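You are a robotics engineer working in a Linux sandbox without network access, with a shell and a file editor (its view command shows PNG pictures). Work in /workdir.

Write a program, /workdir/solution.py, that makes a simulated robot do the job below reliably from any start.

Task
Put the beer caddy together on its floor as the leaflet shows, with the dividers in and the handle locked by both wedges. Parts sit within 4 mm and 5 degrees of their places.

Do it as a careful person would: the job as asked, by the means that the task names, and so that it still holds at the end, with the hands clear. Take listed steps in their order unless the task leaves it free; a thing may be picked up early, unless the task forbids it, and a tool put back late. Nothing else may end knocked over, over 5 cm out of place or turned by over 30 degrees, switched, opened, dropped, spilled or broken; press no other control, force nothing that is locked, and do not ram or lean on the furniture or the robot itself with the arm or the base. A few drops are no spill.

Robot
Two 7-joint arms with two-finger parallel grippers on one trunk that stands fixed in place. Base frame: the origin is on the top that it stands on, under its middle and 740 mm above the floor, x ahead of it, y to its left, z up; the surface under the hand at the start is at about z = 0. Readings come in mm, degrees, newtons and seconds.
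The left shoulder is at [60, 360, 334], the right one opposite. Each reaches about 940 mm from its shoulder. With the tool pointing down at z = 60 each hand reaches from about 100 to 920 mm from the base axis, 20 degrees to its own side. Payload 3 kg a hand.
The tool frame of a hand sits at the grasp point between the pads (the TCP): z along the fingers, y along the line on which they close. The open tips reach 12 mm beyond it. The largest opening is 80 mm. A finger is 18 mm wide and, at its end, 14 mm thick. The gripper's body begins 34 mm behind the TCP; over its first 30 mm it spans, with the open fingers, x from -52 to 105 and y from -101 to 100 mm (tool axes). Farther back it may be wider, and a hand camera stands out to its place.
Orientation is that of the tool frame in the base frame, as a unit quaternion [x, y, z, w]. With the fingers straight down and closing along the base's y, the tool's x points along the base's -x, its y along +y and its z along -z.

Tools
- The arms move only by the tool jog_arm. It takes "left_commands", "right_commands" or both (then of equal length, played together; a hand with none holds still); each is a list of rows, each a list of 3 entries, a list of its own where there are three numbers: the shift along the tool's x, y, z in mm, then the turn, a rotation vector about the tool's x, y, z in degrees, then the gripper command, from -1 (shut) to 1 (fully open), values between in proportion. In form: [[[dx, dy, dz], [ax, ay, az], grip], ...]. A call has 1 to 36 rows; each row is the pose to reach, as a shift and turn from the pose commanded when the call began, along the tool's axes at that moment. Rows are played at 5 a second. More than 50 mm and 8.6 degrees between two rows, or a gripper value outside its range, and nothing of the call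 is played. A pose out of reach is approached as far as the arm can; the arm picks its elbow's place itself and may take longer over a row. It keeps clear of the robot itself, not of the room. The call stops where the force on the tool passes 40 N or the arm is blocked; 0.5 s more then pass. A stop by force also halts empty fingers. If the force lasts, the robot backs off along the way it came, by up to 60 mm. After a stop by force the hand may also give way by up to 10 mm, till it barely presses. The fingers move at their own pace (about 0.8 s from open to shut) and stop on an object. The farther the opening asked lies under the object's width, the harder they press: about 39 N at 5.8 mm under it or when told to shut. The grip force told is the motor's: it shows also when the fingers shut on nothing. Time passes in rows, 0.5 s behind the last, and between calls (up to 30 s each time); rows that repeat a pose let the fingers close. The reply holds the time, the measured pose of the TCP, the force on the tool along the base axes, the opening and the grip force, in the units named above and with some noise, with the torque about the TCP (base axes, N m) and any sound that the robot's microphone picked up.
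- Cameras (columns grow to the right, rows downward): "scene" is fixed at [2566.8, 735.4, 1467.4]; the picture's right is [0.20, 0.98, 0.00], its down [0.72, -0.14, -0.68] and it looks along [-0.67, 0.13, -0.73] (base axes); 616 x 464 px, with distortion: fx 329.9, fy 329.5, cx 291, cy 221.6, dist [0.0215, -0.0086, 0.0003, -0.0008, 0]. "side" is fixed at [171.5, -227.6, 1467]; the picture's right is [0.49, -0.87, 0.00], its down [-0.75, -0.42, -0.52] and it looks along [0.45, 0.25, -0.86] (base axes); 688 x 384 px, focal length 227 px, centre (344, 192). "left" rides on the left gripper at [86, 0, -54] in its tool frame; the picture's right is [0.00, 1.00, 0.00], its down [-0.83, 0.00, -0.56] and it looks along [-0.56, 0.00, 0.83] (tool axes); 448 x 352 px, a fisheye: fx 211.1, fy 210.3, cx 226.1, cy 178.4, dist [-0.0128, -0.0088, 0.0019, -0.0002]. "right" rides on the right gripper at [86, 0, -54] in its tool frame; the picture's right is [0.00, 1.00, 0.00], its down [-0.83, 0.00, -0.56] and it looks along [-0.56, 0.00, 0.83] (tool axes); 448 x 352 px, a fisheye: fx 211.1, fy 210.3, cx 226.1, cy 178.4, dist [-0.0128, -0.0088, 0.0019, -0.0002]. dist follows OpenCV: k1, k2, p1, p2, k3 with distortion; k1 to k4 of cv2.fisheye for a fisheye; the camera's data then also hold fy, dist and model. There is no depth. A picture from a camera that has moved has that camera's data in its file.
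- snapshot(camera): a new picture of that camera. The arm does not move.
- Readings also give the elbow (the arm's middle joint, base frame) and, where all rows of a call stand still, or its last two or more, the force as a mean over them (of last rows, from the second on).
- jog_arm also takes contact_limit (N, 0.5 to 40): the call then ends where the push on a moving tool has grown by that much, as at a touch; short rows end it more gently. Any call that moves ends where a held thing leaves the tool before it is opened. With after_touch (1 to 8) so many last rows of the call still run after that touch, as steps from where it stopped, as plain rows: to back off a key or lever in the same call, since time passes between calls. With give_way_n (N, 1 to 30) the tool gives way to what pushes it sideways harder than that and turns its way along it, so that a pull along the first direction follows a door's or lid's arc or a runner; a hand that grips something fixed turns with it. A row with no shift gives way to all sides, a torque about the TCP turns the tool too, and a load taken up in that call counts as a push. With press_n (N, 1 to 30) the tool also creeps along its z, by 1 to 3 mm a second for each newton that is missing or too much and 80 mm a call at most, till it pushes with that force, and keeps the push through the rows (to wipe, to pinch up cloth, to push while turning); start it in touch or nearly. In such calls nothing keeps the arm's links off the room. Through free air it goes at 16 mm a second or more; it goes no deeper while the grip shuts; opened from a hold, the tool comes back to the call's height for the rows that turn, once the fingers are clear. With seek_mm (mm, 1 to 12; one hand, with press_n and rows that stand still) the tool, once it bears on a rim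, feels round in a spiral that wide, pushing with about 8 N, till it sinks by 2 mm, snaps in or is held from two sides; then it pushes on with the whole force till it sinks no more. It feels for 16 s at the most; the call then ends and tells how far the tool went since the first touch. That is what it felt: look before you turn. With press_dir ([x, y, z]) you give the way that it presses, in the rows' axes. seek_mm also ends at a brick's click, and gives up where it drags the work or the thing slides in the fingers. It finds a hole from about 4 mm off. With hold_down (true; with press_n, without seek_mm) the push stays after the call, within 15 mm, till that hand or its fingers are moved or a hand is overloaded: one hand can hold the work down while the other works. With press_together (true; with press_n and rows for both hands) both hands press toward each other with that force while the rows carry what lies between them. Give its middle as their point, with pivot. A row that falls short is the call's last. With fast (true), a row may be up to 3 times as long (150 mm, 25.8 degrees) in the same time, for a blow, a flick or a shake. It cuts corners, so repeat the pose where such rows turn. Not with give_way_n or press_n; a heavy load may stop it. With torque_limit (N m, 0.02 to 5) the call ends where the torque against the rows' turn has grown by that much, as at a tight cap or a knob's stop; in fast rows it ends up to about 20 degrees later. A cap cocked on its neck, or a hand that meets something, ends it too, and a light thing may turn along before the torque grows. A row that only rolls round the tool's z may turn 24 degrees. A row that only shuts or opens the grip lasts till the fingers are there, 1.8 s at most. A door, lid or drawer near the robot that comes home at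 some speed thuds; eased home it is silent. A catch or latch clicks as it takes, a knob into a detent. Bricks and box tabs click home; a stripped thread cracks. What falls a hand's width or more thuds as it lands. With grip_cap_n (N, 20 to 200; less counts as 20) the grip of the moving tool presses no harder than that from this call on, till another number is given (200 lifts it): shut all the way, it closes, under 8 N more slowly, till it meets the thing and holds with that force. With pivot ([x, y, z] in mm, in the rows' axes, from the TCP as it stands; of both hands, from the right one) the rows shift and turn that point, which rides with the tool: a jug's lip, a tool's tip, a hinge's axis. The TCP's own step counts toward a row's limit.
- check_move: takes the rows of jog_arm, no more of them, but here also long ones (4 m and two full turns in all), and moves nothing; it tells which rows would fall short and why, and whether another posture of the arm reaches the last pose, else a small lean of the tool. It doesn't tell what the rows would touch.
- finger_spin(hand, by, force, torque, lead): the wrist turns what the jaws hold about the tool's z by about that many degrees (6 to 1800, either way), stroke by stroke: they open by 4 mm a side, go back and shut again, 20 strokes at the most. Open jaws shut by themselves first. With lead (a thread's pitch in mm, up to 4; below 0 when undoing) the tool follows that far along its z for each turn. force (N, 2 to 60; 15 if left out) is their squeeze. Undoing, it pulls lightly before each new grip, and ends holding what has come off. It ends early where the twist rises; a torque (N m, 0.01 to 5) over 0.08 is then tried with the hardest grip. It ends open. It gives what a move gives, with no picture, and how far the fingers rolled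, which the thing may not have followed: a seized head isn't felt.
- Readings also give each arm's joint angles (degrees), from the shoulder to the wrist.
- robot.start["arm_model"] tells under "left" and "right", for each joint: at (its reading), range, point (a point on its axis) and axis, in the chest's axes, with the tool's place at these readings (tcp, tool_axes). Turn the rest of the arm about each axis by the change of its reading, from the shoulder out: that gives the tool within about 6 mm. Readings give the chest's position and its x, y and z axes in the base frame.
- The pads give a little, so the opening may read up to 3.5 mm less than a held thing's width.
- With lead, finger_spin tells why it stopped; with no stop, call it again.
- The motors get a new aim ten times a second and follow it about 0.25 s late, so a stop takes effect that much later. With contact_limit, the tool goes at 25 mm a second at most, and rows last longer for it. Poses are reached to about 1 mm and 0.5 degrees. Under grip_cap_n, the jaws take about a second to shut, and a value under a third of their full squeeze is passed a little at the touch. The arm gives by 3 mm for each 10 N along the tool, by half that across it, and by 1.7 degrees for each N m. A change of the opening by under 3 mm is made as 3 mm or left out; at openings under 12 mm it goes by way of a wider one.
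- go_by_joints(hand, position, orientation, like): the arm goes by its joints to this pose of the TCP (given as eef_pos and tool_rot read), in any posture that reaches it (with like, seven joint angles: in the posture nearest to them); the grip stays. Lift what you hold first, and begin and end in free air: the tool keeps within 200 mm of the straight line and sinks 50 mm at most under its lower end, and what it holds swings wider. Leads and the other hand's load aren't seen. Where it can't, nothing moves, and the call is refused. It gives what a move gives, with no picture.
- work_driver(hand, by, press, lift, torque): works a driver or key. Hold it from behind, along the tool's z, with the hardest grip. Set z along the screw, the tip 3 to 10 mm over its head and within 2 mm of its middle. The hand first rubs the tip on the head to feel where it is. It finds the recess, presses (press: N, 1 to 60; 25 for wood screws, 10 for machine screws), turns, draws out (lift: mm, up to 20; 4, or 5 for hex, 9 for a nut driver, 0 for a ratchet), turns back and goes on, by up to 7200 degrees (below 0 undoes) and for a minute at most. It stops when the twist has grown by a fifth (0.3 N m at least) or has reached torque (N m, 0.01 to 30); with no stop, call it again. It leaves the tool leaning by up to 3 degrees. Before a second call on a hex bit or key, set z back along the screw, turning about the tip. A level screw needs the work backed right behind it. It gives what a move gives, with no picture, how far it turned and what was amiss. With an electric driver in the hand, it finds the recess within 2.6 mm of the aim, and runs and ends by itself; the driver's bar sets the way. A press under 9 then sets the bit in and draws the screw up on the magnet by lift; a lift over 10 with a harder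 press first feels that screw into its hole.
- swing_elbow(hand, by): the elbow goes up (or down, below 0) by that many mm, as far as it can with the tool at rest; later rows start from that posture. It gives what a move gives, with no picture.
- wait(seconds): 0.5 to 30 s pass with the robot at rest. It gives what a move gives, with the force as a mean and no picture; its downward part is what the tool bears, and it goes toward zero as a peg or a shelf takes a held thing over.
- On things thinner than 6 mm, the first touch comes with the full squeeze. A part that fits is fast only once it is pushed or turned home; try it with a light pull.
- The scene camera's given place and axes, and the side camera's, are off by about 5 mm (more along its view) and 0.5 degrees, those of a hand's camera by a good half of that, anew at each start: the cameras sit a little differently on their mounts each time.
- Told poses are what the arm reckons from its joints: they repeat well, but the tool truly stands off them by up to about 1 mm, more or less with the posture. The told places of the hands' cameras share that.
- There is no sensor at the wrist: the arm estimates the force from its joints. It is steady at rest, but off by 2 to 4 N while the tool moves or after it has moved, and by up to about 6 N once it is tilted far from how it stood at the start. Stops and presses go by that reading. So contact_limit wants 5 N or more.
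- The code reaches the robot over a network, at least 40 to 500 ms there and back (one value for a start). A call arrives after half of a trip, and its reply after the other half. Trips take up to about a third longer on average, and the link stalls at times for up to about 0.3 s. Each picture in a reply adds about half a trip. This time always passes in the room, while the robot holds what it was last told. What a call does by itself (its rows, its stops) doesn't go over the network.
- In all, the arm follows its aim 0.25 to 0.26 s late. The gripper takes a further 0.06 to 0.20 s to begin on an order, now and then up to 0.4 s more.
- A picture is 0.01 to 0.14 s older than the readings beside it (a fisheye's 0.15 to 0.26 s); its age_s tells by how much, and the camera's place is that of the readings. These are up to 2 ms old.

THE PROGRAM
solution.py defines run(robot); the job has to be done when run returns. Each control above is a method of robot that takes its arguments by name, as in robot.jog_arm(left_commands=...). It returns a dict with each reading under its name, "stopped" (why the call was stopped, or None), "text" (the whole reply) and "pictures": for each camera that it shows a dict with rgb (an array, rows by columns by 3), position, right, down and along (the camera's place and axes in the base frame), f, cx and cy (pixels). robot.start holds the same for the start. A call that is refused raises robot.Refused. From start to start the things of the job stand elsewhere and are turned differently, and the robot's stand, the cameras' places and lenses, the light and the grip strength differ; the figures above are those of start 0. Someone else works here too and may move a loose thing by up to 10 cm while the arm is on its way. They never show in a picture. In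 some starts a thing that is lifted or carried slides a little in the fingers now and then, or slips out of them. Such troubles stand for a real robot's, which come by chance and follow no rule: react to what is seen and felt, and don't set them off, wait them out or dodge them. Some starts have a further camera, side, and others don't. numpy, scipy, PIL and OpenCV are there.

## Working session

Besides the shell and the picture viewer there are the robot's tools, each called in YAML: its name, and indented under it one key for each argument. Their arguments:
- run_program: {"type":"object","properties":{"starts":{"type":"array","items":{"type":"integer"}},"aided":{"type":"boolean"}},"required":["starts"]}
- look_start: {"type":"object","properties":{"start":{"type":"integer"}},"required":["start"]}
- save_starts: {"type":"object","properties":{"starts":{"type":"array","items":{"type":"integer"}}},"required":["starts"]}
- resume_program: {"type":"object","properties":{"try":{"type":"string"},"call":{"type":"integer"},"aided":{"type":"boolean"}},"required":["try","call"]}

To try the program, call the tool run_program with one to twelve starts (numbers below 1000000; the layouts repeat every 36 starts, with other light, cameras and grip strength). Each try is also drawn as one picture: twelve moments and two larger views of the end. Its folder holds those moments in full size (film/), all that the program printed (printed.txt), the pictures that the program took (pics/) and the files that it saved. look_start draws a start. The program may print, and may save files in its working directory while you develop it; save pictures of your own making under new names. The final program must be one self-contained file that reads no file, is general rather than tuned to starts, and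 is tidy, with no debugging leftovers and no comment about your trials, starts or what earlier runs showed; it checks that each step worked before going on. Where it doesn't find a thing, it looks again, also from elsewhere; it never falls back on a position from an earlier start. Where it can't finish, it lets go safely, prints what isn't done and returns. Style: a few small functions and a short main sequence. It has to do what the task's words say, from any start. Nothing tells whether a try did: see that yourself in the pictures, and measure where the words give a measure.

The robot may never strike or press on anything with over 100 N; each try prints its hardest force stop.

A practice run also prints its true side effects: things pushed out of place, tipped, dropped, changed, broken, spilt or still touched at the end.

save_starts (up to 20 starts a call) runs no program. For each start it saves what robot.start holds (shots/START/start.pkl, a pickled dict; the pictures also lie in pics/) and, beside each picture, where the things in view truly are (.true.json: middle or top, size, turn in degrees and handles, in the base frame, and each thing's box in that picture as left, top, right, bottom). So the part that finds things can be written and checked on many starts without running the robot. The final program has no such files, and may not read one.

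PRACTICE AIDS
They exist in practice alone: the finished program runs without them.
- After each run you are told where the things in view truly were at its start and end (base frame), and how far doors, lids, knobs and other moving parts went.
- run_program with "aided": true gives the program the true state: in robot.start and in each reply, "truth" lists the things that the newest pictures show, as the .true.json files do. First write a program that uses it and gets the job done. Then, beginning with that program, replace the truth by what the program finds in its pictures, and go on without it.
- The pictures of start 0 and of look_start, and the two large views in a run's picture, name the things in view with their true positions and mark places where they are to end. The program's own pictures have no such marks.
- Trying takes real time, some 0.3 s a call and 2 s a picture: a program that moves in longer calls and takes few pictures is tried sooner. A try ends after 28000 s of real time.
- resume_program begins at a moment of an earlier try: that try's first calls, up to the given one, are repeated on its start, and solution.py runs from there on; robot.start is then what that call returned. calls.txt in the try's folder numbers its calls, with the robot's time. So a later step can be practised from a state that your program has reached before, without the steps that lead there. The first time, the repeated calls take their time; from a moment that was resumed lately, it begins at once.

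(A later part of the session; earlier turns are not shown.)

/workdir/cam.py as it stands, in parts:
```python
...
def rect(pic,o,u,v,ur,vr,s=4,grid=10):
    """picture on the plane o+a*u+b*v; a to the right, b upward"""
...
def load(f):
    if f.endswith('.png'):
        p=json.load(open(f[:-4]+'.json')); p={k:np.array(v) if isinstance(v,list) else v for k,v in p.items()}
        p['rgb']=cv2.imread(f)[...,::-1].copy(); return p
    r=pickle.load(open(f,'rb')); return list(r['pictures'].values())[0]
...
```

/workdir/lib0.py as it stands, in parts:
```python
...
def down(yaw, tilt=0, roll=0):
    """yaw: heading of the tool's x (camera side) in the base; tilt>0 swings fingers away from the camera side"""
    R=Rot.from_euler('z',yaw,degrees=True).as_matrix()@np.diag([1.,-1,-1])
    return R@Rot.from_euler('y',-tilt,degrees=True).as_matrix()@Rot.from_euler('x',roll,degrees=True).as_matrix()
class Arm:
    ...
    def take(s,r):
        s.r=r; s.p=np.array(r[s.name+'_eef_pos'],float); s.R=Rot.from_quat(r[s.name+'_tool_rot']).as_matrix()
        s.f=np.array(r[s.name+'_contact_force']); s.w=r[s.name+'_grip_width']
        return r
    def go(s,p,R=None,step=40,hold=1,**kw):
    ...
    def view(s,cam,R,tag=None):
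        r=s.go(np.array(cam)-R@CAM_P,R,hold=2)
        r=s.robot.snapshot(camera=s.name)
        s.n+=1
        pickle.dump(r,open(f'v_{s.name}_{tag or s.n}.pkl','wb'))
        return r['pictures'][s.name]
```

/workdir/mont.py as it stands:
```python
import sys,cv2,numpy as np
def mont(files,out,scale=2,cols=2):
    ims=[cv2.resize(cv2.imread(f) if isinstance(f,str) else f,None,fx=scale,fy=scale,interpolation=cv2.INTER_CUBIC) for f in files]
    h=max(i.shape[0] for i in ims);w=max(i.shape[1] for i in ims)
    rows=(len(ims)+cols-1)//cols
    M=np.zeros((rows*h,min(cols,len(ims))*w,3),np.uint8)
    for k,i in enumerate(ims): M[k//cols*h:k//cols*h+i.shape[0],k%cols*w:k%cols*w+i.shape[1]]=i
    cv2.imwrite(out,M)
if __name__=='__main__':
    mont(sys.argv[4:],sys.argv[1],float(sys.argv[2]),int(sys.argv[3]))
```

View /workdir/tmp/a.png

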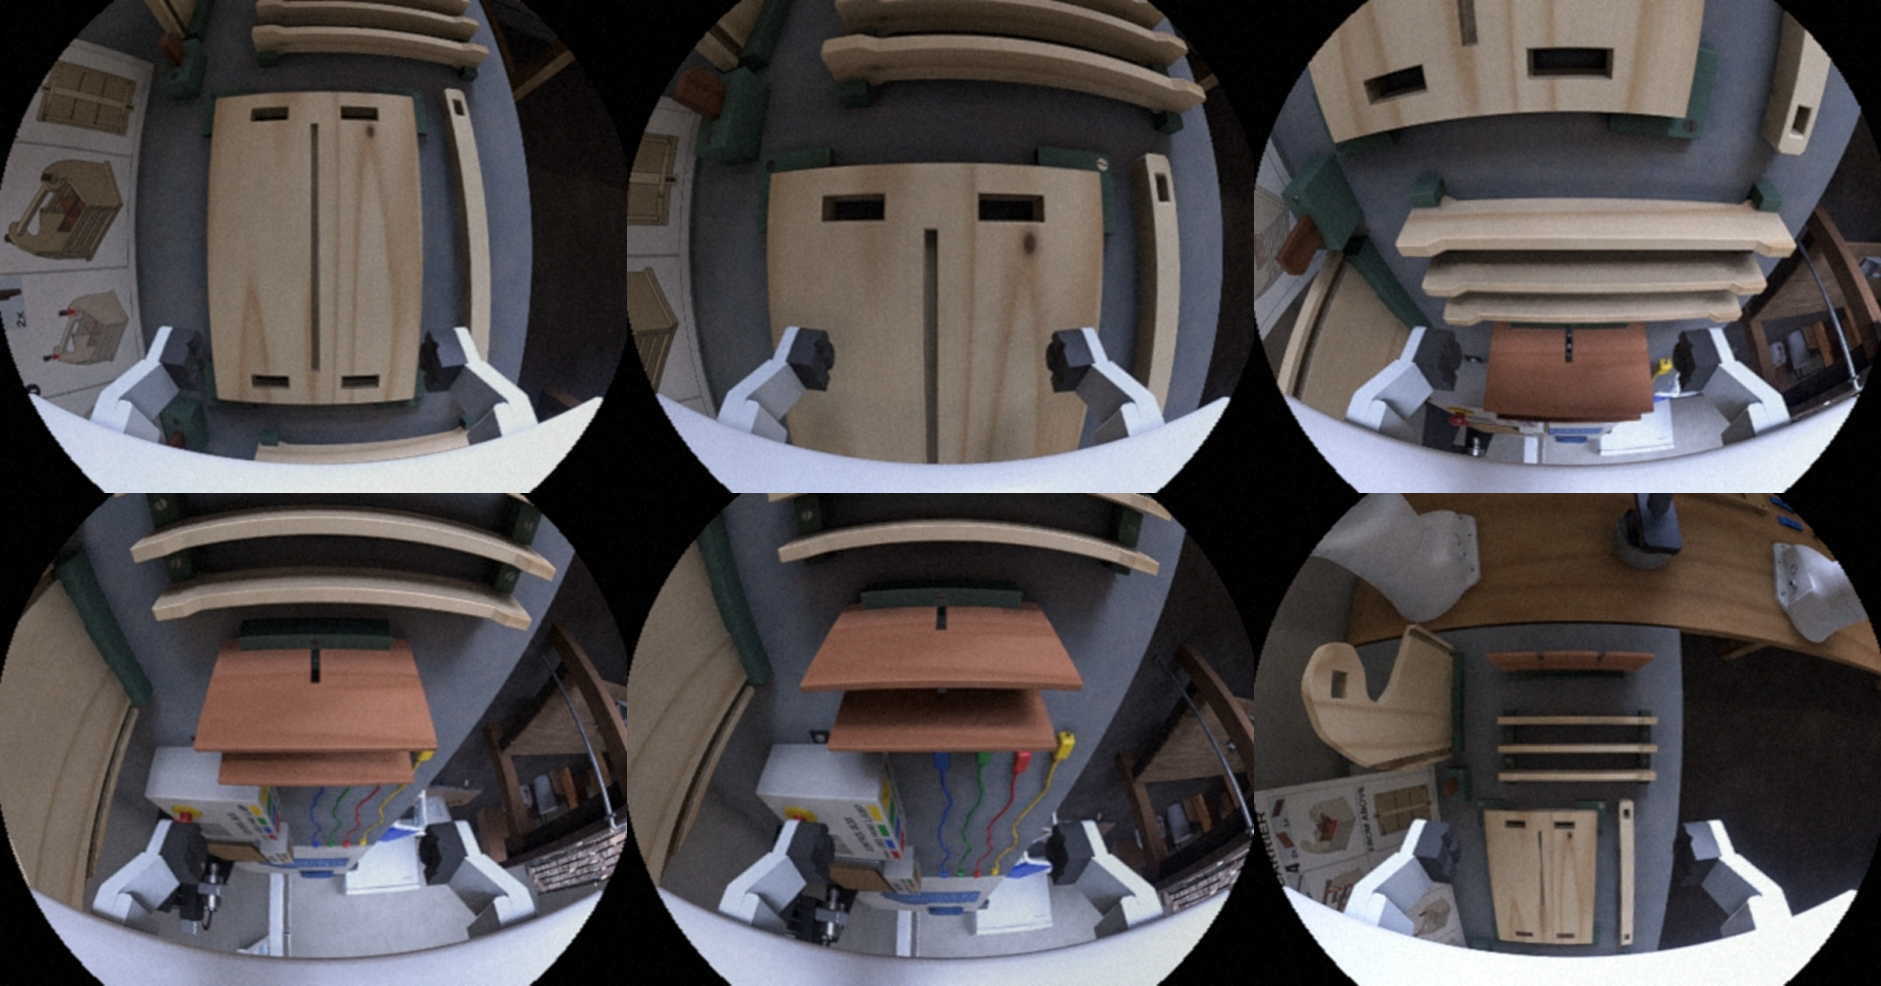

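View /workdir/tmp/c.png

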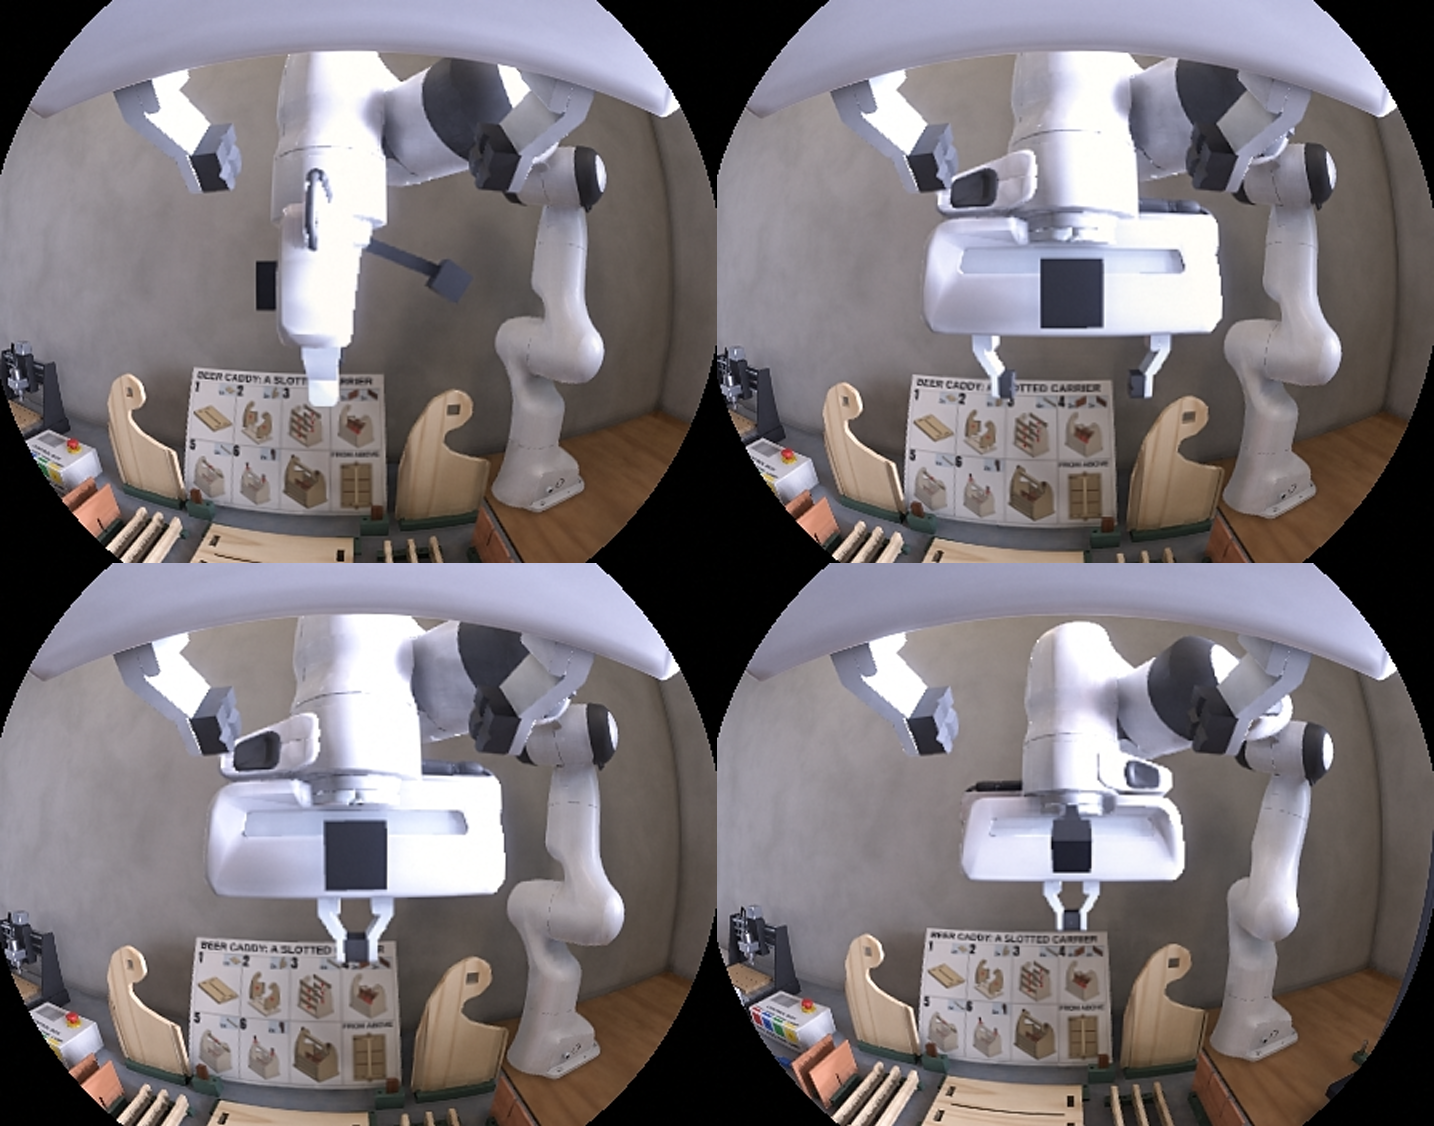

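```bash
cd /workdir; python -c "
from mont import *
from cam import *
D='runs/005_start2/'
L=lambda n: load(D+f'v_{n}.pkl')
a=rect(L('left_panel'),[270,-294,3],[1,0,0],[0,0,1],(-100,100),(-10,295),3.2)
b=rect(L('left_panel2'),[270,-294,3],[1,0,0],[0,0,1],(-100,100),(-10,295),3.2)
c=rect(L('left_panel3'),[270,-294,3],[1,0,0],[0,0,1],(-100,100),(-10,295),3.2)
cv2.imwrite('tmp/a.png',np.hstack([a,b,c]))
a=rect(L('right_floor'),[560,-165,18],[1,0,0],[0,1,0],(-150,150),(-110,170),3.2)
b=rect(L('right_floor_a'),[560,-165,18],[1,0,0],[0,1,0],(-150,0),(-110,170),3.2)
c=rect(L('right_floor_b'),[560,-165,18],[1,0,0],[0,1,0],(0,150),(-110,170),3.2)
cv2.imwrite('tmp/b.png',np.hstack([a,b,c]))
"
```

```text
(no output)
```

View /workdir/tmp/a.png

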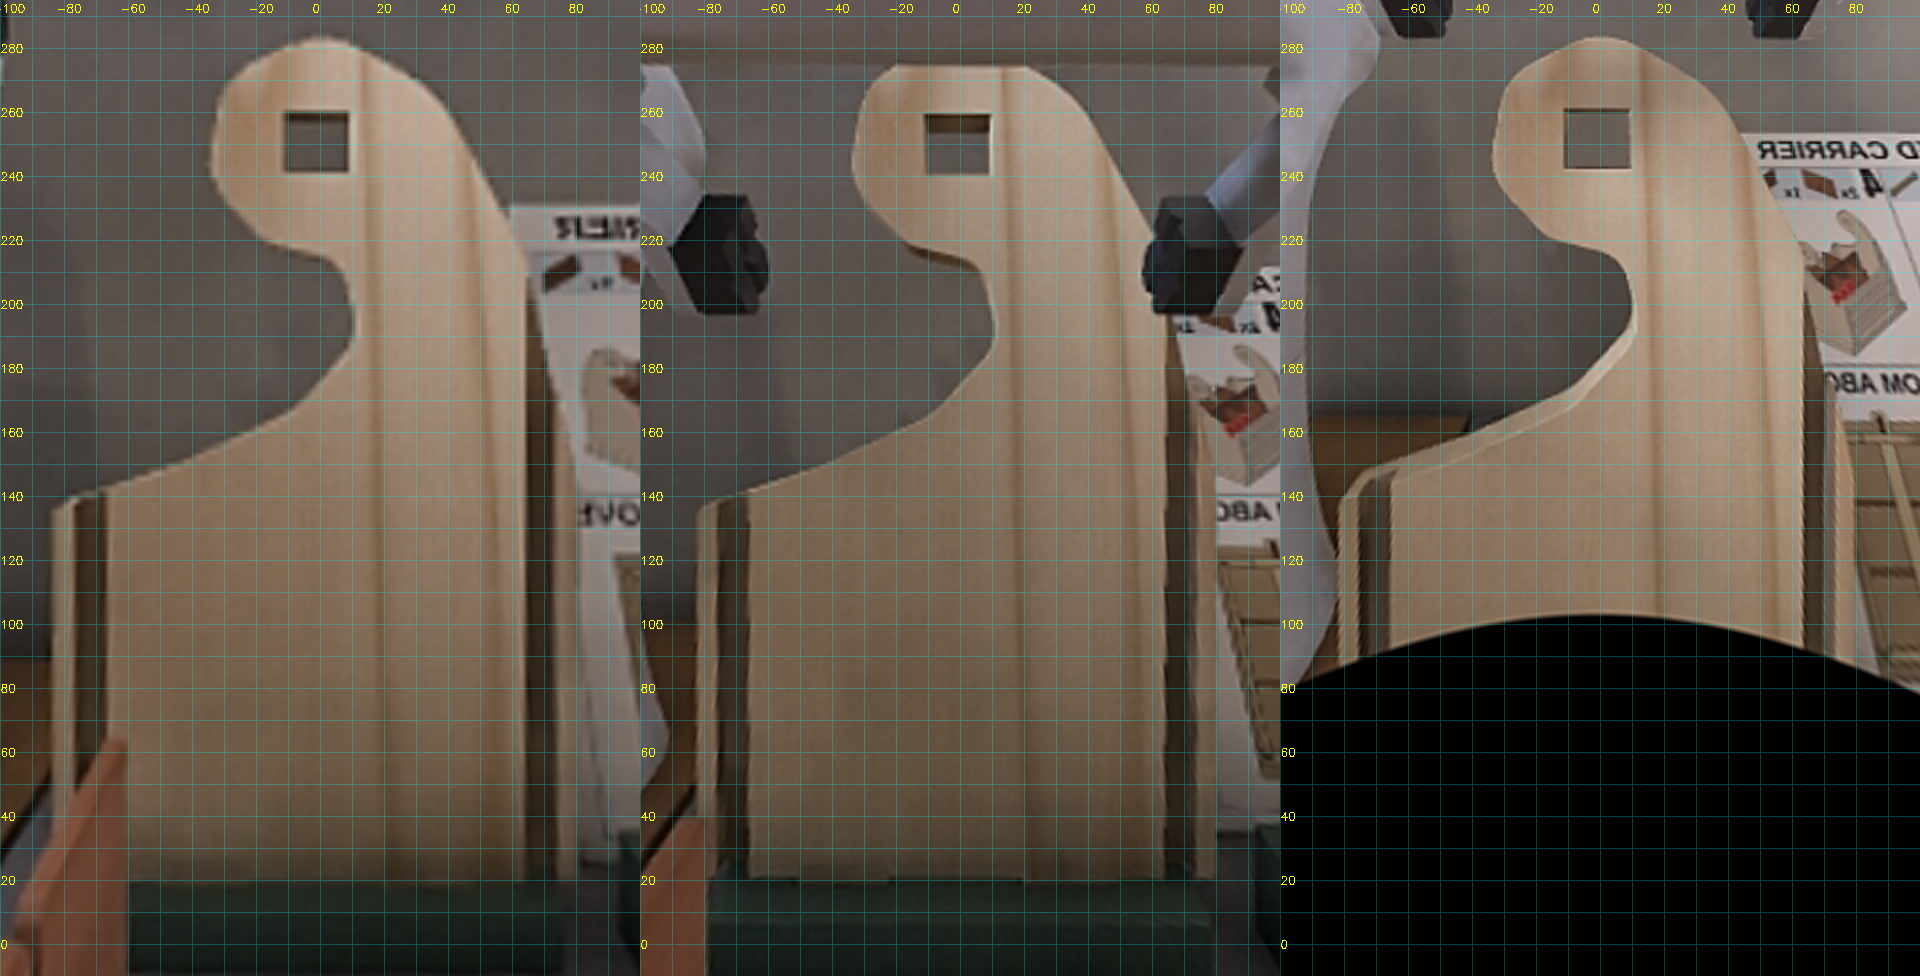

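View /workdir/tmp/b.png

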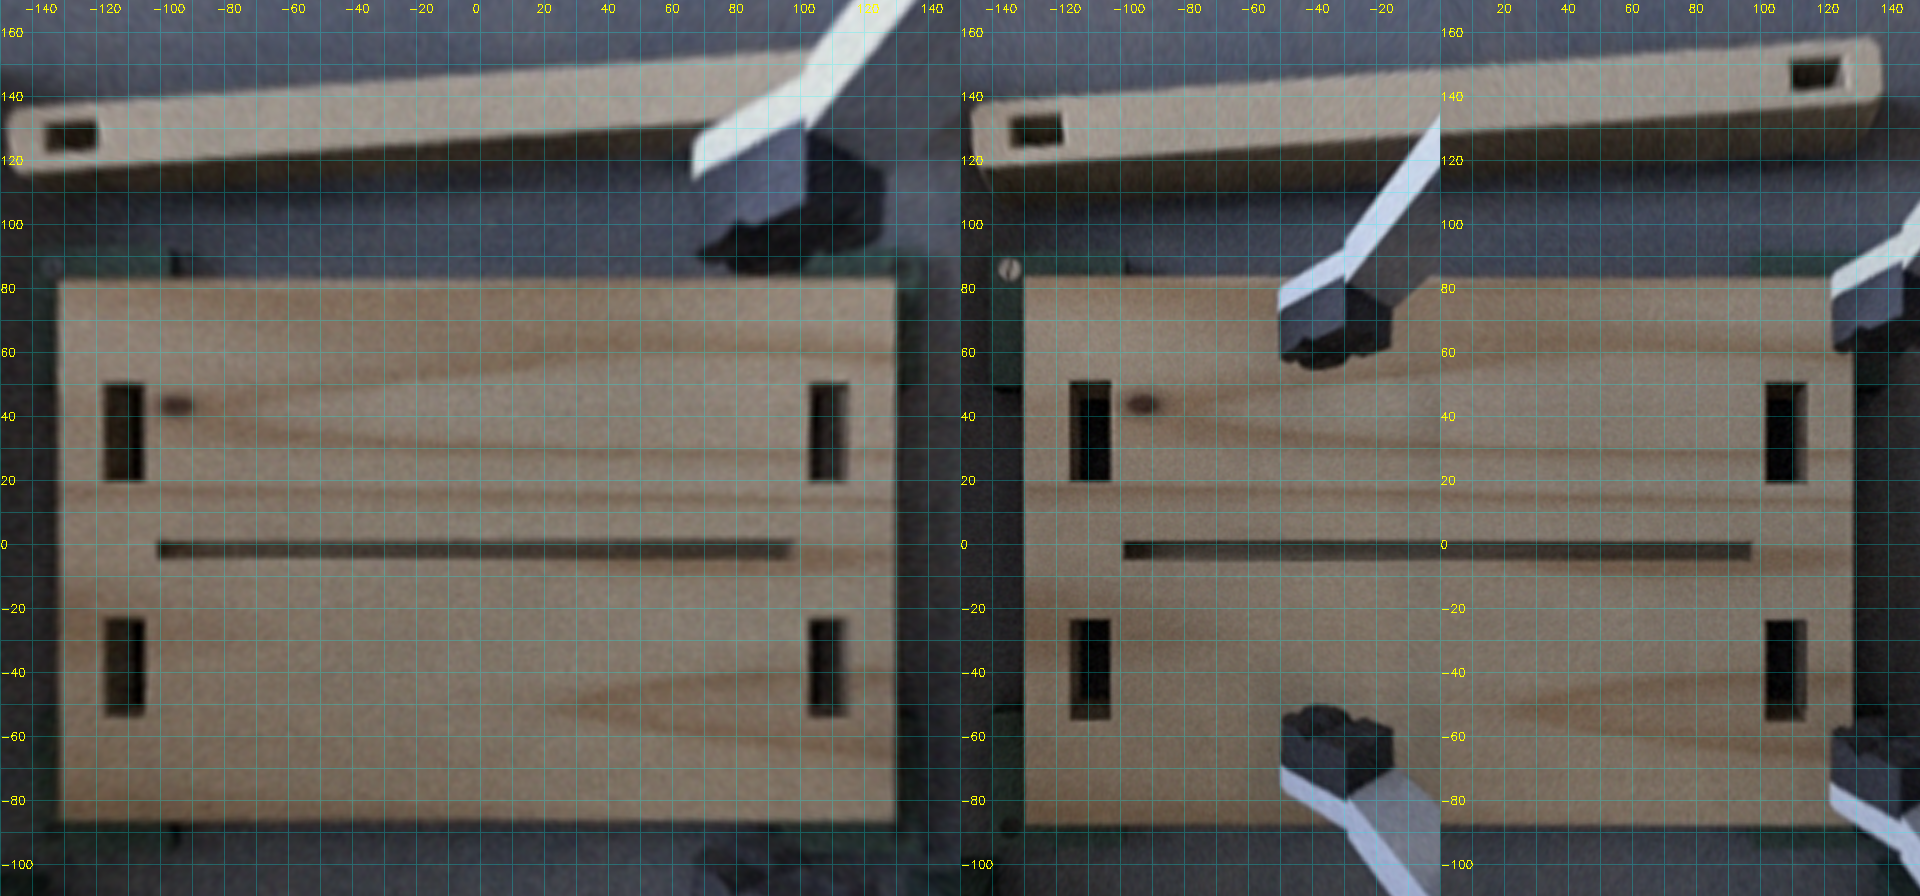

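```bash
cd /workdir; python -c "
from mont import *
from cam import *
D='runs/005_start2/'
L=lambda n: load(D+f'v_{n}.pkl')
a=rect(L('left_long'),[227.5,-120,4],[0,1,0],[0,0,1],(-120,120),(-10,110),3.5)
b=rect(L('left_slat'),[380.5,-110,4],[0,1,0],[0,0,1],(-120,120),(-40,80),3.5)
c=rect(L('right_short'),[872.5,-130,4],[0,1,0],[0,0,1],(-120,120),(-10,110),3.5)
d=rect(load('runs/004_start0/v_left_6.pkl'),[390,-281,4],[1,0,0],[0,0,1],(-60,60),(15,75),7)
cv2.imwrite('tmp/a.png',np.vstack([np.hstack([a,b]),np.hstack([c,d])]))
a=rect(L('left_hand_side2'),[450,-50,400],[-1,0,0],[0,0,1],(-80,200),(-20,300),2.4)
b=rect(L('left_hand_back2'),[450,-50,400],[-1,0,0],[0,0,1],(-120,160),(-20,300),2.4)
c=rect(L('left_hand_back_shut'),[450,-50,400],[-1,0,0],[0,0,1],(-50,50),(-20,140),4.8)
cv2.imwrite('tmp/b.png',np.hstack([a[:768],b[:768],c[:768]]))
"
```

```text
(no output)
```

View /workdir/tmp/a.png

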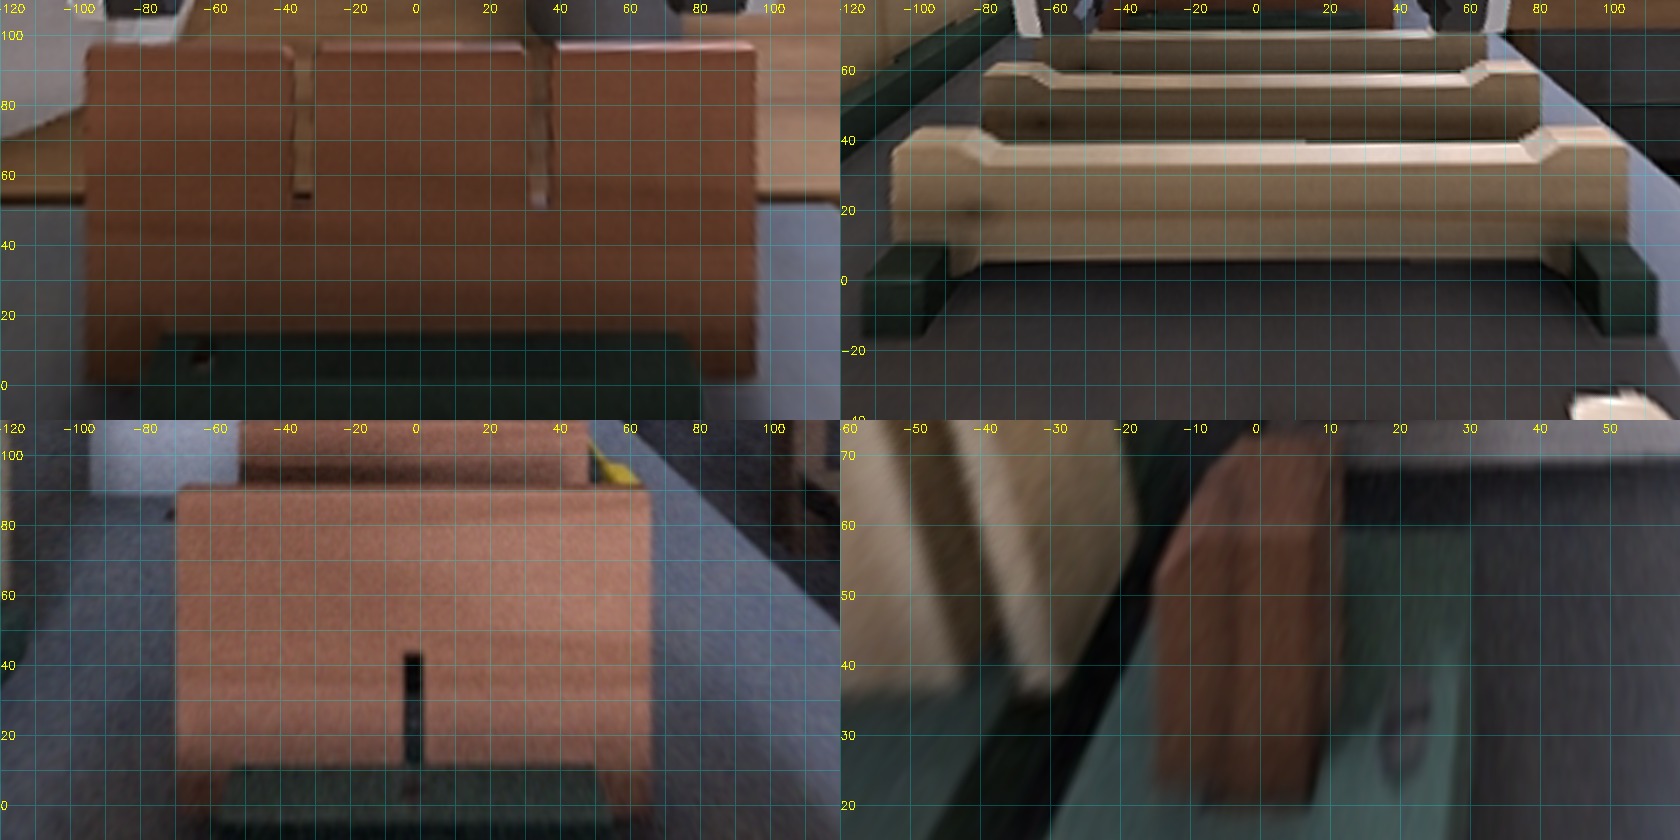

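View /workdir/tmp/b.png

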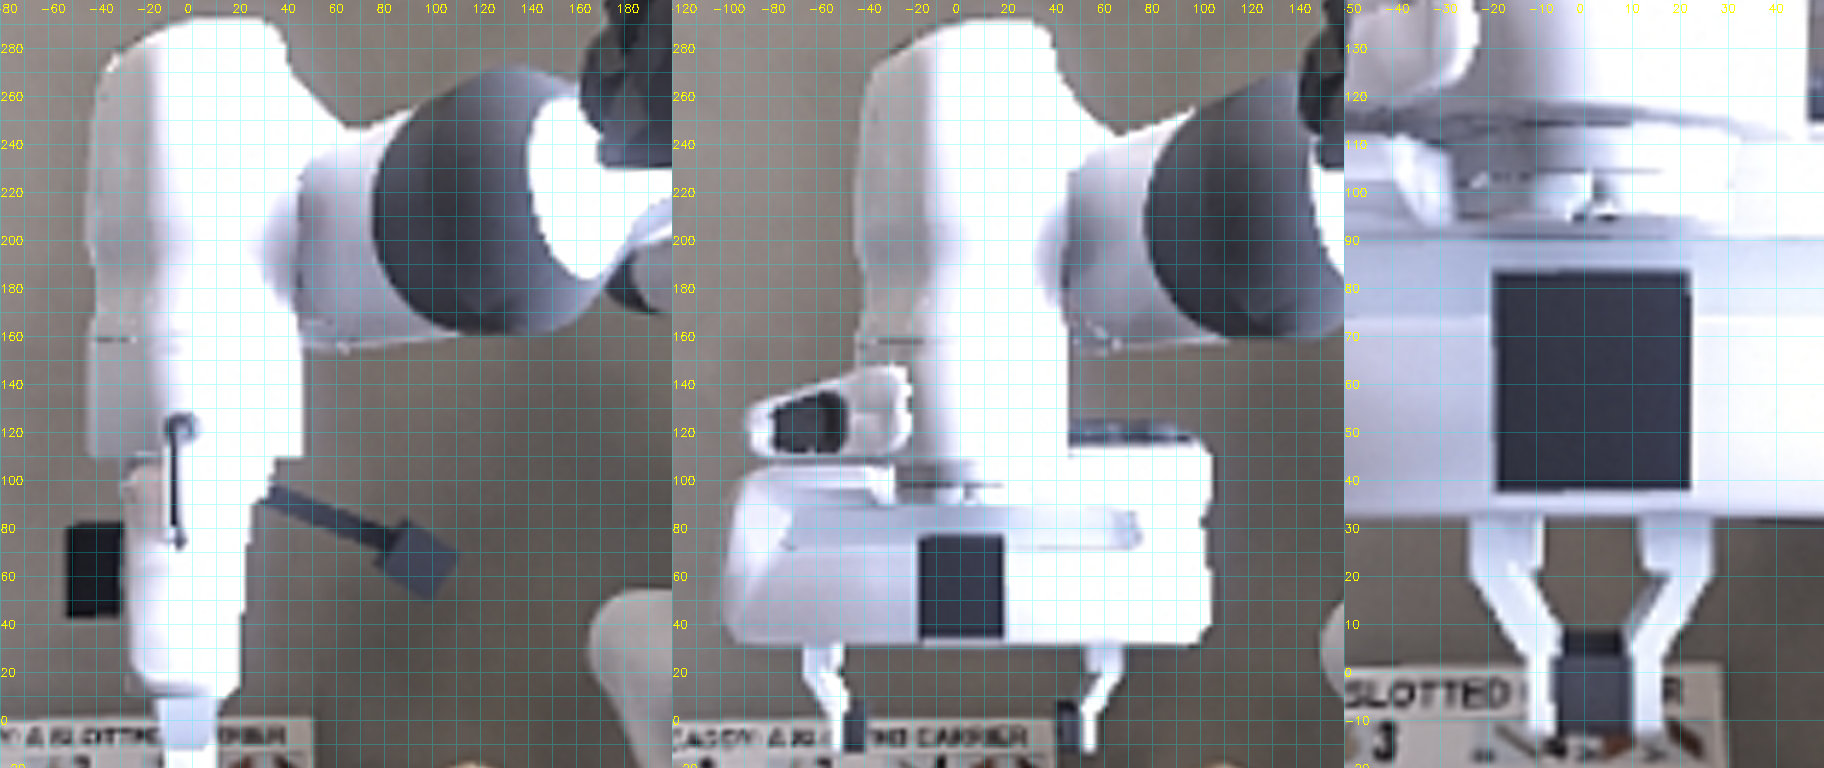

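```bash
cd /workdir; cat lib0.py > solution.py; cat >> solution.py <<'E'
def err(A,p,R): return np.round(A.p-p,2), np.round(np.degrees(Rot.from_matrix(A.R@R.T).as_rotvec()),2), A.f, A.r['clock']
def run(robot):
    L=Arm(robot,'left'); R=Arm(robot,'right')
    L.go([450,300,400],down(90))
    R.go([560,-165,400])
    p=np.array([452,-165,300.]);Q=down(90)
    for i in range(5):
        R.go(p,Q); print('iter',err(R,p,Q))
    for ax in (0,1):
      for sg in (1,-1):
        for i in range(6):
            d=[0,0,0]; d[ax]=0.25*sg
            R.take(robot.jog_arm(right_commands=[[d,[0,0,0],1]])); print('step',ax,sg,err(R,p,Q))
    for i in range(4):
        R.take(robot.jog_arm(right_commands=[[[0,0,4],[0,0,0],1]],contact_limit=8)); print('down',err(R,p,Q))
    for i in range(4):
        R.take(robot.jog_arm(right_commands=[[[0,0,0],[.1,0,0],1]])); print('rot',err(R,p,Q))
    R.take(robot.wait(seconds=3)); print('wait',err(R,p,Q))
    print(robot.check_move(right_commands=[[[0,600,0],[0,0,0],1]]))
    R.grip=-0.2
    R.go([600,-200,300],down(180))
    R.go([700,-285,160],down(180,20))
    R.go([730,-285,60],down(180,20),step=15)
    R.grip=-1; R.go(R.p,hold=5); print(R.r['text'])
    R.go([730,-285,130],step=10)
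    R.go([560,-100,300],down(180,20))
    L.view([560,10,270],down(90,45),'wedge')
    L.view([600,10,270],down(70,45),'wedge2')
    L.go([450,300,400],down(90))
    R.go([700,-285,160]);R.go([730,-285,130]);R.go([730,-285,130]);R.go([730,-285,61],contact_limit=8)
    R.grip=-0.2; R.go(R.p,hold=5); R.go([700,-285,160]);R.go([600,-200,400],down(180))
    R.go([270,-300,350]);R.go([270,-300,272],step=15);R.go([270,-300,272])
    R.grip=-1; R.go(R.p,hold=5); print(R.r['text'])
    R.go([270,-300,400],step=20)
    R.go([560,-150,420])
    L.view([560,0,175],down(90,56),'tenon')
    L.view([560,100,280],down(90,56),'panel')
    L.view([595,-40,150],down(90,56),'tenon2')
    L.view([660,-60,160],down(45,56),'tenon3')
    pickle.dump(robot.snapshot(camera='right'),open('v_right_held.pkl','wb'))
    print(R.r['text'])
    L.go([500,100,400],down(0))
    L.view([550,50,400],down(0,56),'post')
E
```

```text
(no output)
```

run_program:
  starts: [2]
  aided: true

```text
start 2: the program ran to its end; ended at 110 s after 77 calls; force stops 2, the hardest at 58 N; side effects: cd end1 is still touched; picture: runs/006_start2/film.png
truly, at the start (base frame, mm): end panel middle [850.0, -300.0, 145.0], turned 90.0 degrees; side slat middle [820.0, -110.0, 23.0], turned -90.0 degrees; side slat middle [782.0, -110.0, 23.0], turned -90.0 degrees; side slat middle [744.0, -110.0, 23.0], turned -90.0 degrees; short divider middle [875.0, -130.0, 49.0], turned -90.0 degrees; walnut wedge middle [730.0, -285.0, 36.0], turned 0.0 degrees; end panel middle [270.0, -300.0, 145.0], turned 90.0 degrees; side slat middle [376.0, -110.0, 23.0], turned -90.0 degrees; side slat middle [338.0, -110.0, 23.0], turned -90.0 degrees; side slat middle [300.0, -110.0, 23.0], turned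 -90.0 degrees; short divider middle [921.0, -130.0, 49.0], turned -90.0 degrees; walnut wedge middle [389.0, -285.0, 36.0], turned 180.0 degrees; long divider middle [225.0, -120.0, 52.0], turned -90.0 degrees; handle bar middle [557.0, -29.0, 9.0], turned -176.0 degrees; caddy leaflet middle [578.0, -424.0, 133.0], turned -179.0 degrees; caddy floor middle [560.0, -165.0, 9.0], turned 180.0 degrees
truly, at the end (base frame, mm): end panel middle [850.0, -300.0, 145.0], turned 90.0 degrees; side slat middle [820.0, -110.0, 23.0], turned -90.0 degrees; side slat middle [782.0, -110.0, 23.0], turned -90.0 degrees; side slat middle [744.0, -110.0, 23.0], turned -90.0 degrees; short divider middle [875.0, -130.0, 49.0], turned -90.0 degrees; walnut wedge middle [725.0, -315.0, 4.0], turned -93.0 degrees; end panel middle [545.0, -149.0, 295.0], turned 90.0 degrees; side slat middle [376.0, -110.0, 23.0], turned -90.0 degrees; side slat middle [338.0, -110.0, 23.0], turned -90.0 degrees; side slat middle [300.0, -110.0, 23.0], turned -90.0 degrees; short divider middle [921.0, -130.0, 49.0], turned -90.0 degrees; walnut wedge middle [389.0, -285.0, 36.0], turned 180.0 degrees; long divider middle [225.0, -120.0, 52.0], turned -90.0 degrees; handle bar middle [557.0, -29.0, 9.0], turned -176.0 degrees; caddy floor middle [560.0, -165.0, 9.0], turned 180.0 degrees; caddy leaflet middle [580.0, -431.0, 133.0], turned -180.0 degrees
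t_eef_pos: [449.1, 299.2, 404.7]
left_tool_rot: [0.706, 0.708, 0.004, -0.003]
left_contact_force: [2.5, -0.3, -0.1]
left_moment: [-0.11, 0.26, 0.14]
left_grip_width: 80.0
left_finger_force: 0.0
left_joint angles: [-24.7, -34.3, 28.0, 136.9, 15.3, 74.5, -94.9]
left_elbow: [-30.8, 275.9
go [ 730. -285.   61.] -> [ 729.7 -285.4   90.6] stopped in row 2 (right hand): the force on the tool changed by as much as was asked; the commanded pose now lies on the row's line, as far along as the tool got clock: 75.0
left_eef_pos: [449.0, 299.4, 404.7]
left_tool_rot: [0.706, 0.708, 0.004, -0.003]
left_contact_force: [2.5, 0.3, -0.4]
left_moment: [-0.11, 0.29, 0.16]
left_grip_width: 80.0
left_finger_force: 0.1
left_joint angles: [-24.7, -34.3, 28.0, 136.9, 15.3, 74.5, -94.9]
left_elbow: [-30.8, 275.9,
clock: 88.8
left_eef_pos: [449.0, 299.4, 404.7]
left_tool_rot: [0.706, 0.708, 0.004, -0.003]
left_contact_force: [1.2, 0.3, 0.0]
left_mean force: [1.21, 0.25, 0.1]
left_moment: [-0.14, 0.03, 0.07]
left_grip_width: 80.0
left_finger_force: 0.0
left_joint angles: [-24.6, -34.3, 27.9, 136.9, 15.2, 74.5, -94.9]
left_elbow: [-30.8, 275.9, 636.0]
right_eef_pos: [269.5, -300.1, 272.1]
right_tool_rot: [0.001, 1.0, -0.001, 0.0]
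right_contact_force: [-0.6, 0.1, -0.9]
right_mean force: [-0.71, -0.01, -0.85]
right_moment: [-0.27, -0.21, 0.1]
right_grip_width: 11.8
right_finger_force: 29.9
right_joint angles: [-25.2, -82.6, 41.9, 173.8, 41.4, 87.2, -21.0]
right_elbow: [-192.9, -180.0, 436.1]
right joints allow a turn about the tool's z of: [70.0, -180.0]
chest position: [0.1, -0.1, 333.9]
chest axes: [[1.0, 0.0, 0.0], [0.0, 1.0, 0.0], [0.0, 0.0, 1.0]]
stops so far: 2, the hardest at 58 N
clock: 93.8
left_eef_pos: [449.1, 299.4, 404.6]
left_tool_rot: [0.706, 0.708, 0.004, -0.003]
left_contact_force: [1.2, 0.1, 0.2]
left_moment: [-0.08, 0.06, 0.03]
left_grip_width: 80.0
left_finger_force: 0.0
left_joint angles: [-24.6, -34.3, 27.9, 136.9, 15.2, 74.5, -94.9]
left_elbow: [-30.8, 275.9, 636.0]
right_eef_pos: [559.7, -148.9, 420.6]
right_tool_rot: [0.001, 1.0, 0.0, 0.0]
right_contact_force: [-0.3, 0.2, -2.8]
right_moment: [-0.12, -0.16, 0.21]
right_grip_width: 11.8
right_finger_force: 30.1
right_joint angles: [-71.3, -36.3, 75.8, 107.4, 35.3, 84.1, -2.8]
right_elbow: [81.0, -171.8, 600.9]
right joints allow a turn about the tool's z of: [140.0, -220.0]
chest position: [0.2, -0.1, 333.9]
chest axes: [[1.0, 0.0001, 0.0], [-0.0001, 1.0, 0.0], [0.0, 0.0, 1.0]]
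stops so far: 2, the hardest at 58 N
```

```bash
cd /workdir; grep -vE '^(left|right|chest)' runs/006_start2/printed.txt | cut -c1-700 | sed 's/array//g'; python -c "
from mont import *
from cam import *
D='runs/006_start2/'
mont([load(D+f'v_{n}.pkl')['rgb'][::-1,::-1,::-1].copy() for n in 'left_wedge left_tenon left_tenon3 left_panel right_held left_post'.split()],'tmp/a.png',1.3,3)
"
```

```text
iter (([ 0.4, -1. , -0.6]), ([-0.24, -0.08,  0.16]), ([-0.6,  0.1, -1.2]), 8.9)
iter (([-0.6,  0.6,  0.3]), ([0.24, 0.24, 0.08]), ([-1.1, -0.9, -1.1]), 10.0)
iter (([ 0. , -0.2,  0.4]), ([-0.24, -0.08, -0.49]), ([-1. , -1.5, -1.4]), 11.1)
iter (([ 0.4,  0.3, -0.9]), ([0.24, 0.24, 0.16]), ([-0.9, -1.2, -1. ]), 12.2)
iter (([0.4, 0.3, 0.4]), ([-0.24, -0.08,  0.16]), ([-0.9, -1.1, -1.4]), 13.2)
step 0 1 (([0.4, 0.4, 0.4]), ([-0.24, -0.08,  0.16]), ([-0.9, -1.1, -1.5]), 14.1)
step 0 1 (([0.4, 0.4, 0.4]), ([-0.24, -0.08,  0.16]), ([-1. , -1. , -1.4]), 15.0)
step 0 1 (([0.4, 0.4, 0.4]), ([-0.24, -0.08,  0.16]), ([-1. , -1. , -1.6]), 15.8)
step 0 1 (([0. , 0.9, 0.1]), ([-0.24, -0.08,  0.16]), ([-1.1, -0.9, -1.5]), 16.7)
step 0 1 (([-0.2,  1.1,  0.1]), ([-0.16, -0.16,  0.16]), ([-1.2, -1. , -1.2]), 17.6)
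step 0 1 (([-0.2,  1.1,  0.1]), ([-0.16, -0.16,  0.16]), ([-1.3, -1. , -1.2]), 18.5)
step 0 -1 (([-0.2,  1.1,  0.1]), ([-0.16, -0.16,  0.16]), ([-1. , -1. , -1.3]), 19.4)
step 0 -1 (([-0.2,  1.1,  0.1]), ([-0.16, -0.16,  0.16]), ([-1.2, -1. , -1.2]), 20.2)
step 0 -1 (([-0.2,  1.1,  0.1]), ([-0.16, -0.16,  0.16]), ([-1.2, -1. , -1.2]), 21.1)
step 0 -1 (([0.5, 0.4, 0.3]), ([-0.16, -0.16,  0.16]), ([-1. , -1.3, -0.8]), 22.0)
step 0 -1 (([0.4, 0.4, 0.3]), ([-0.16, -0.16,  0.16]), ([-1. , -1.2, -0.8]), 22.9)
step 0 -1 (([0.4, 0.4, 0.3]), ([-0.16, -0.16,  0.16]), ([-1.1, -1.2, -0.9]), 23.8)
step 1 1 (([0.4, 0.4, 0.3]), ([-0.16, -0.16,  0.16]), ([-1.1, -1.2, -0.8]), 24.6)
step 1 1 (([0.4, 0.4, 0.3]), ([-0.16, -0.16,  0.16]), ([-1. , -1.2, -0.8]), 25.5)
step 1 1 (([0.4, 0.4, 0.3]), ([-0.16, -0.16,  0.16]), ([-1.1, -1.1, -0.9]), 26.4)
step 1 1 (([0.4, 0.4, 0.3]), ([-0.16, -0.16,  0.16]), ([-1.1, -1.3, -0.8]), 27.3)
step 1 1 (([0.4, 0.4, 0.3]), ([-0.16, -0.16,  0.16]), ([-1. , -1.1, -0.8]), 28.1)
step 1 1 (([ 0.9, -0.7,  0.1]), ([-0.16, -0.16,  0.16]), ([-1.3, -0.9, -0.9]), 29.0)
step 1 -1 (([ 0.9, -0.6,  0.1]), ([-0.16, -0.16,  0.16]), ([-1.3, -1. , -0.7]), 29.9)
step 1 -1 (([ 0.9, -0.6,  0.1]), ([-0.16, -0.16,  0.16]), ([-1.3, -1. , -0.9]), 30.8)
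step 1 -1 (([0.4, 0.3, 0.2]), ([-0.16, -0.16,  0.16]), ([-1.6, -0.7, -0.7]), 31.6)
step 1 -1 (([0.4, 0.2, 0.2]), ([-0.16, -0.16,  0.16]), ([-1.6, -0.6, -0.6]), 32.5)
step 1 -1 (([0.4, 0.2, 0.2]), ([-0.16, -0.16,  0.16]), ([-1.5, -0.5, -0.6]), 33.4)
step 1 -1 (([0.4, 0.2, 0.2]), ([-0.16, -0.16,  0.16]), ([-1.6, -0.5, -0.7]), 34.3)
down (([ 0.5,  0.2, -3.9]), ([-0.16, -0.16,  0.16]), ([-1.3, -0.3, -0.3]), 35.1)
down (([ 0.4,  0.3, -7.6]), ([-0.16, -0.16,  0.16]), ([-0.9, -0.5,  0.2]), 36.0)
down (([ -0.1,  -0.2, -11.6]), ([-0.16, -0.16,  0.16]), ([-0.8,  0.5, -0.1]), 36.9)
down (([ -0.1,  -0.3, -15.8]), ([-0.24, -0.08,  0.16]), ([-0.9,  0.5, -0.4]), 37.8)
rot (([  0.1,  -0.2, -15.5]), ([-0.24, -0.08,  0.16]), ([-0.8,  0.5, -0.4]), 38.7)
rot (([  0. ,  -0.2, -15.5]), ([-0.24, -0.08,  0.16]), ([-0.8,  0.6, -0.5]), 39.5)
rot (([  0. ,  -0.2, -15.5]), ([-0.24, -0.08,  0.16]), ([-0.9,  0.5, -0.5]), 40.4)
rot (([  0. ,  -0.2, -15.5]), ([-0.24, -0.08,  0.16]), ([-0.8,  0.5, -0.5]), 41.3)
wait (([  0. ,  -0.2, -15.5]), ([-0.24, -0.08,  0.16]), ([-0.8,  0.6, -0.5]), 44.9)
{'stopped': None, 'text': 'right hand would fall short: row 1 (row 1: the arm is stretched; short by 227.0 mm and 0.0 degrees; no clear posture reaches the last pose from here)', 'right hand would fall short': 'row 1 (row 1: the arm is stretched; short by 227.0 mm and 0.0 degrees; no clear posture reaches the last pose from here)', 'truth': [{'name': 'end panel', 'centre': [850.0, -300.0, 145.0], 'size': [12.0, 166.0, 284.0], 'yaw': 90.0, 'tilt': 0, 'foot_top_z': [3.0, 287.0]}, {'name': 'side slat', 'centre': [820.0, -110.0, 23.0], 'size': [215.0, 9.0, 38.0], 'yaw': -90.0, 'tilt': 0, 'foot_top_z': [4.0, 42.0]}, {'name': 'side slat', 'centre': [782.0, -110.0, 23.0], 'size': [215.0, 9.0, 38.0]
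go [ 730. -285.   60.] -> [ 730.9 -284.3   61.7] None clock: 52.5
clock: 54.8
go [560.         -88.99494937 292.627417  ] -> [545.7  -5.4 321.3] stopped in row 11 (right hand): the force on the tool passed its limit at 58 N (the readings are from after the stop) (hand on the other arm); the commanded pose is now the measured one clock: 63.5
go [566.14173323 -83.02482341 292.627417  ] -> [557.  -28.  312.1] stopped in row 3 (right hand): the force on the tool passed its limit at 41 N (the readings are from after the stop) (hand on the other arm); the commanded pose is now the measured one clock: 64.9
go [450. 300. 400.] -> [448.8 299.4 404.8] None clock: 67.8
go [ 700. -285.  160.] -> [ 688.3 -314.5  118. ] None clock: 70.1
go [ 730. -285.   61.] -> [ 729.7 -285.4   90.6] stopped in row 2 (right hand): the force on the tool changed by as much as was asked; the commanded pose now lies on the row's line, as far along as the tool got clock: 75.0
clock: 88.8
stops so far: 2, the hardest at 58 N
clock: 93.8
stops so far: 2, the hardest at 58 N
```

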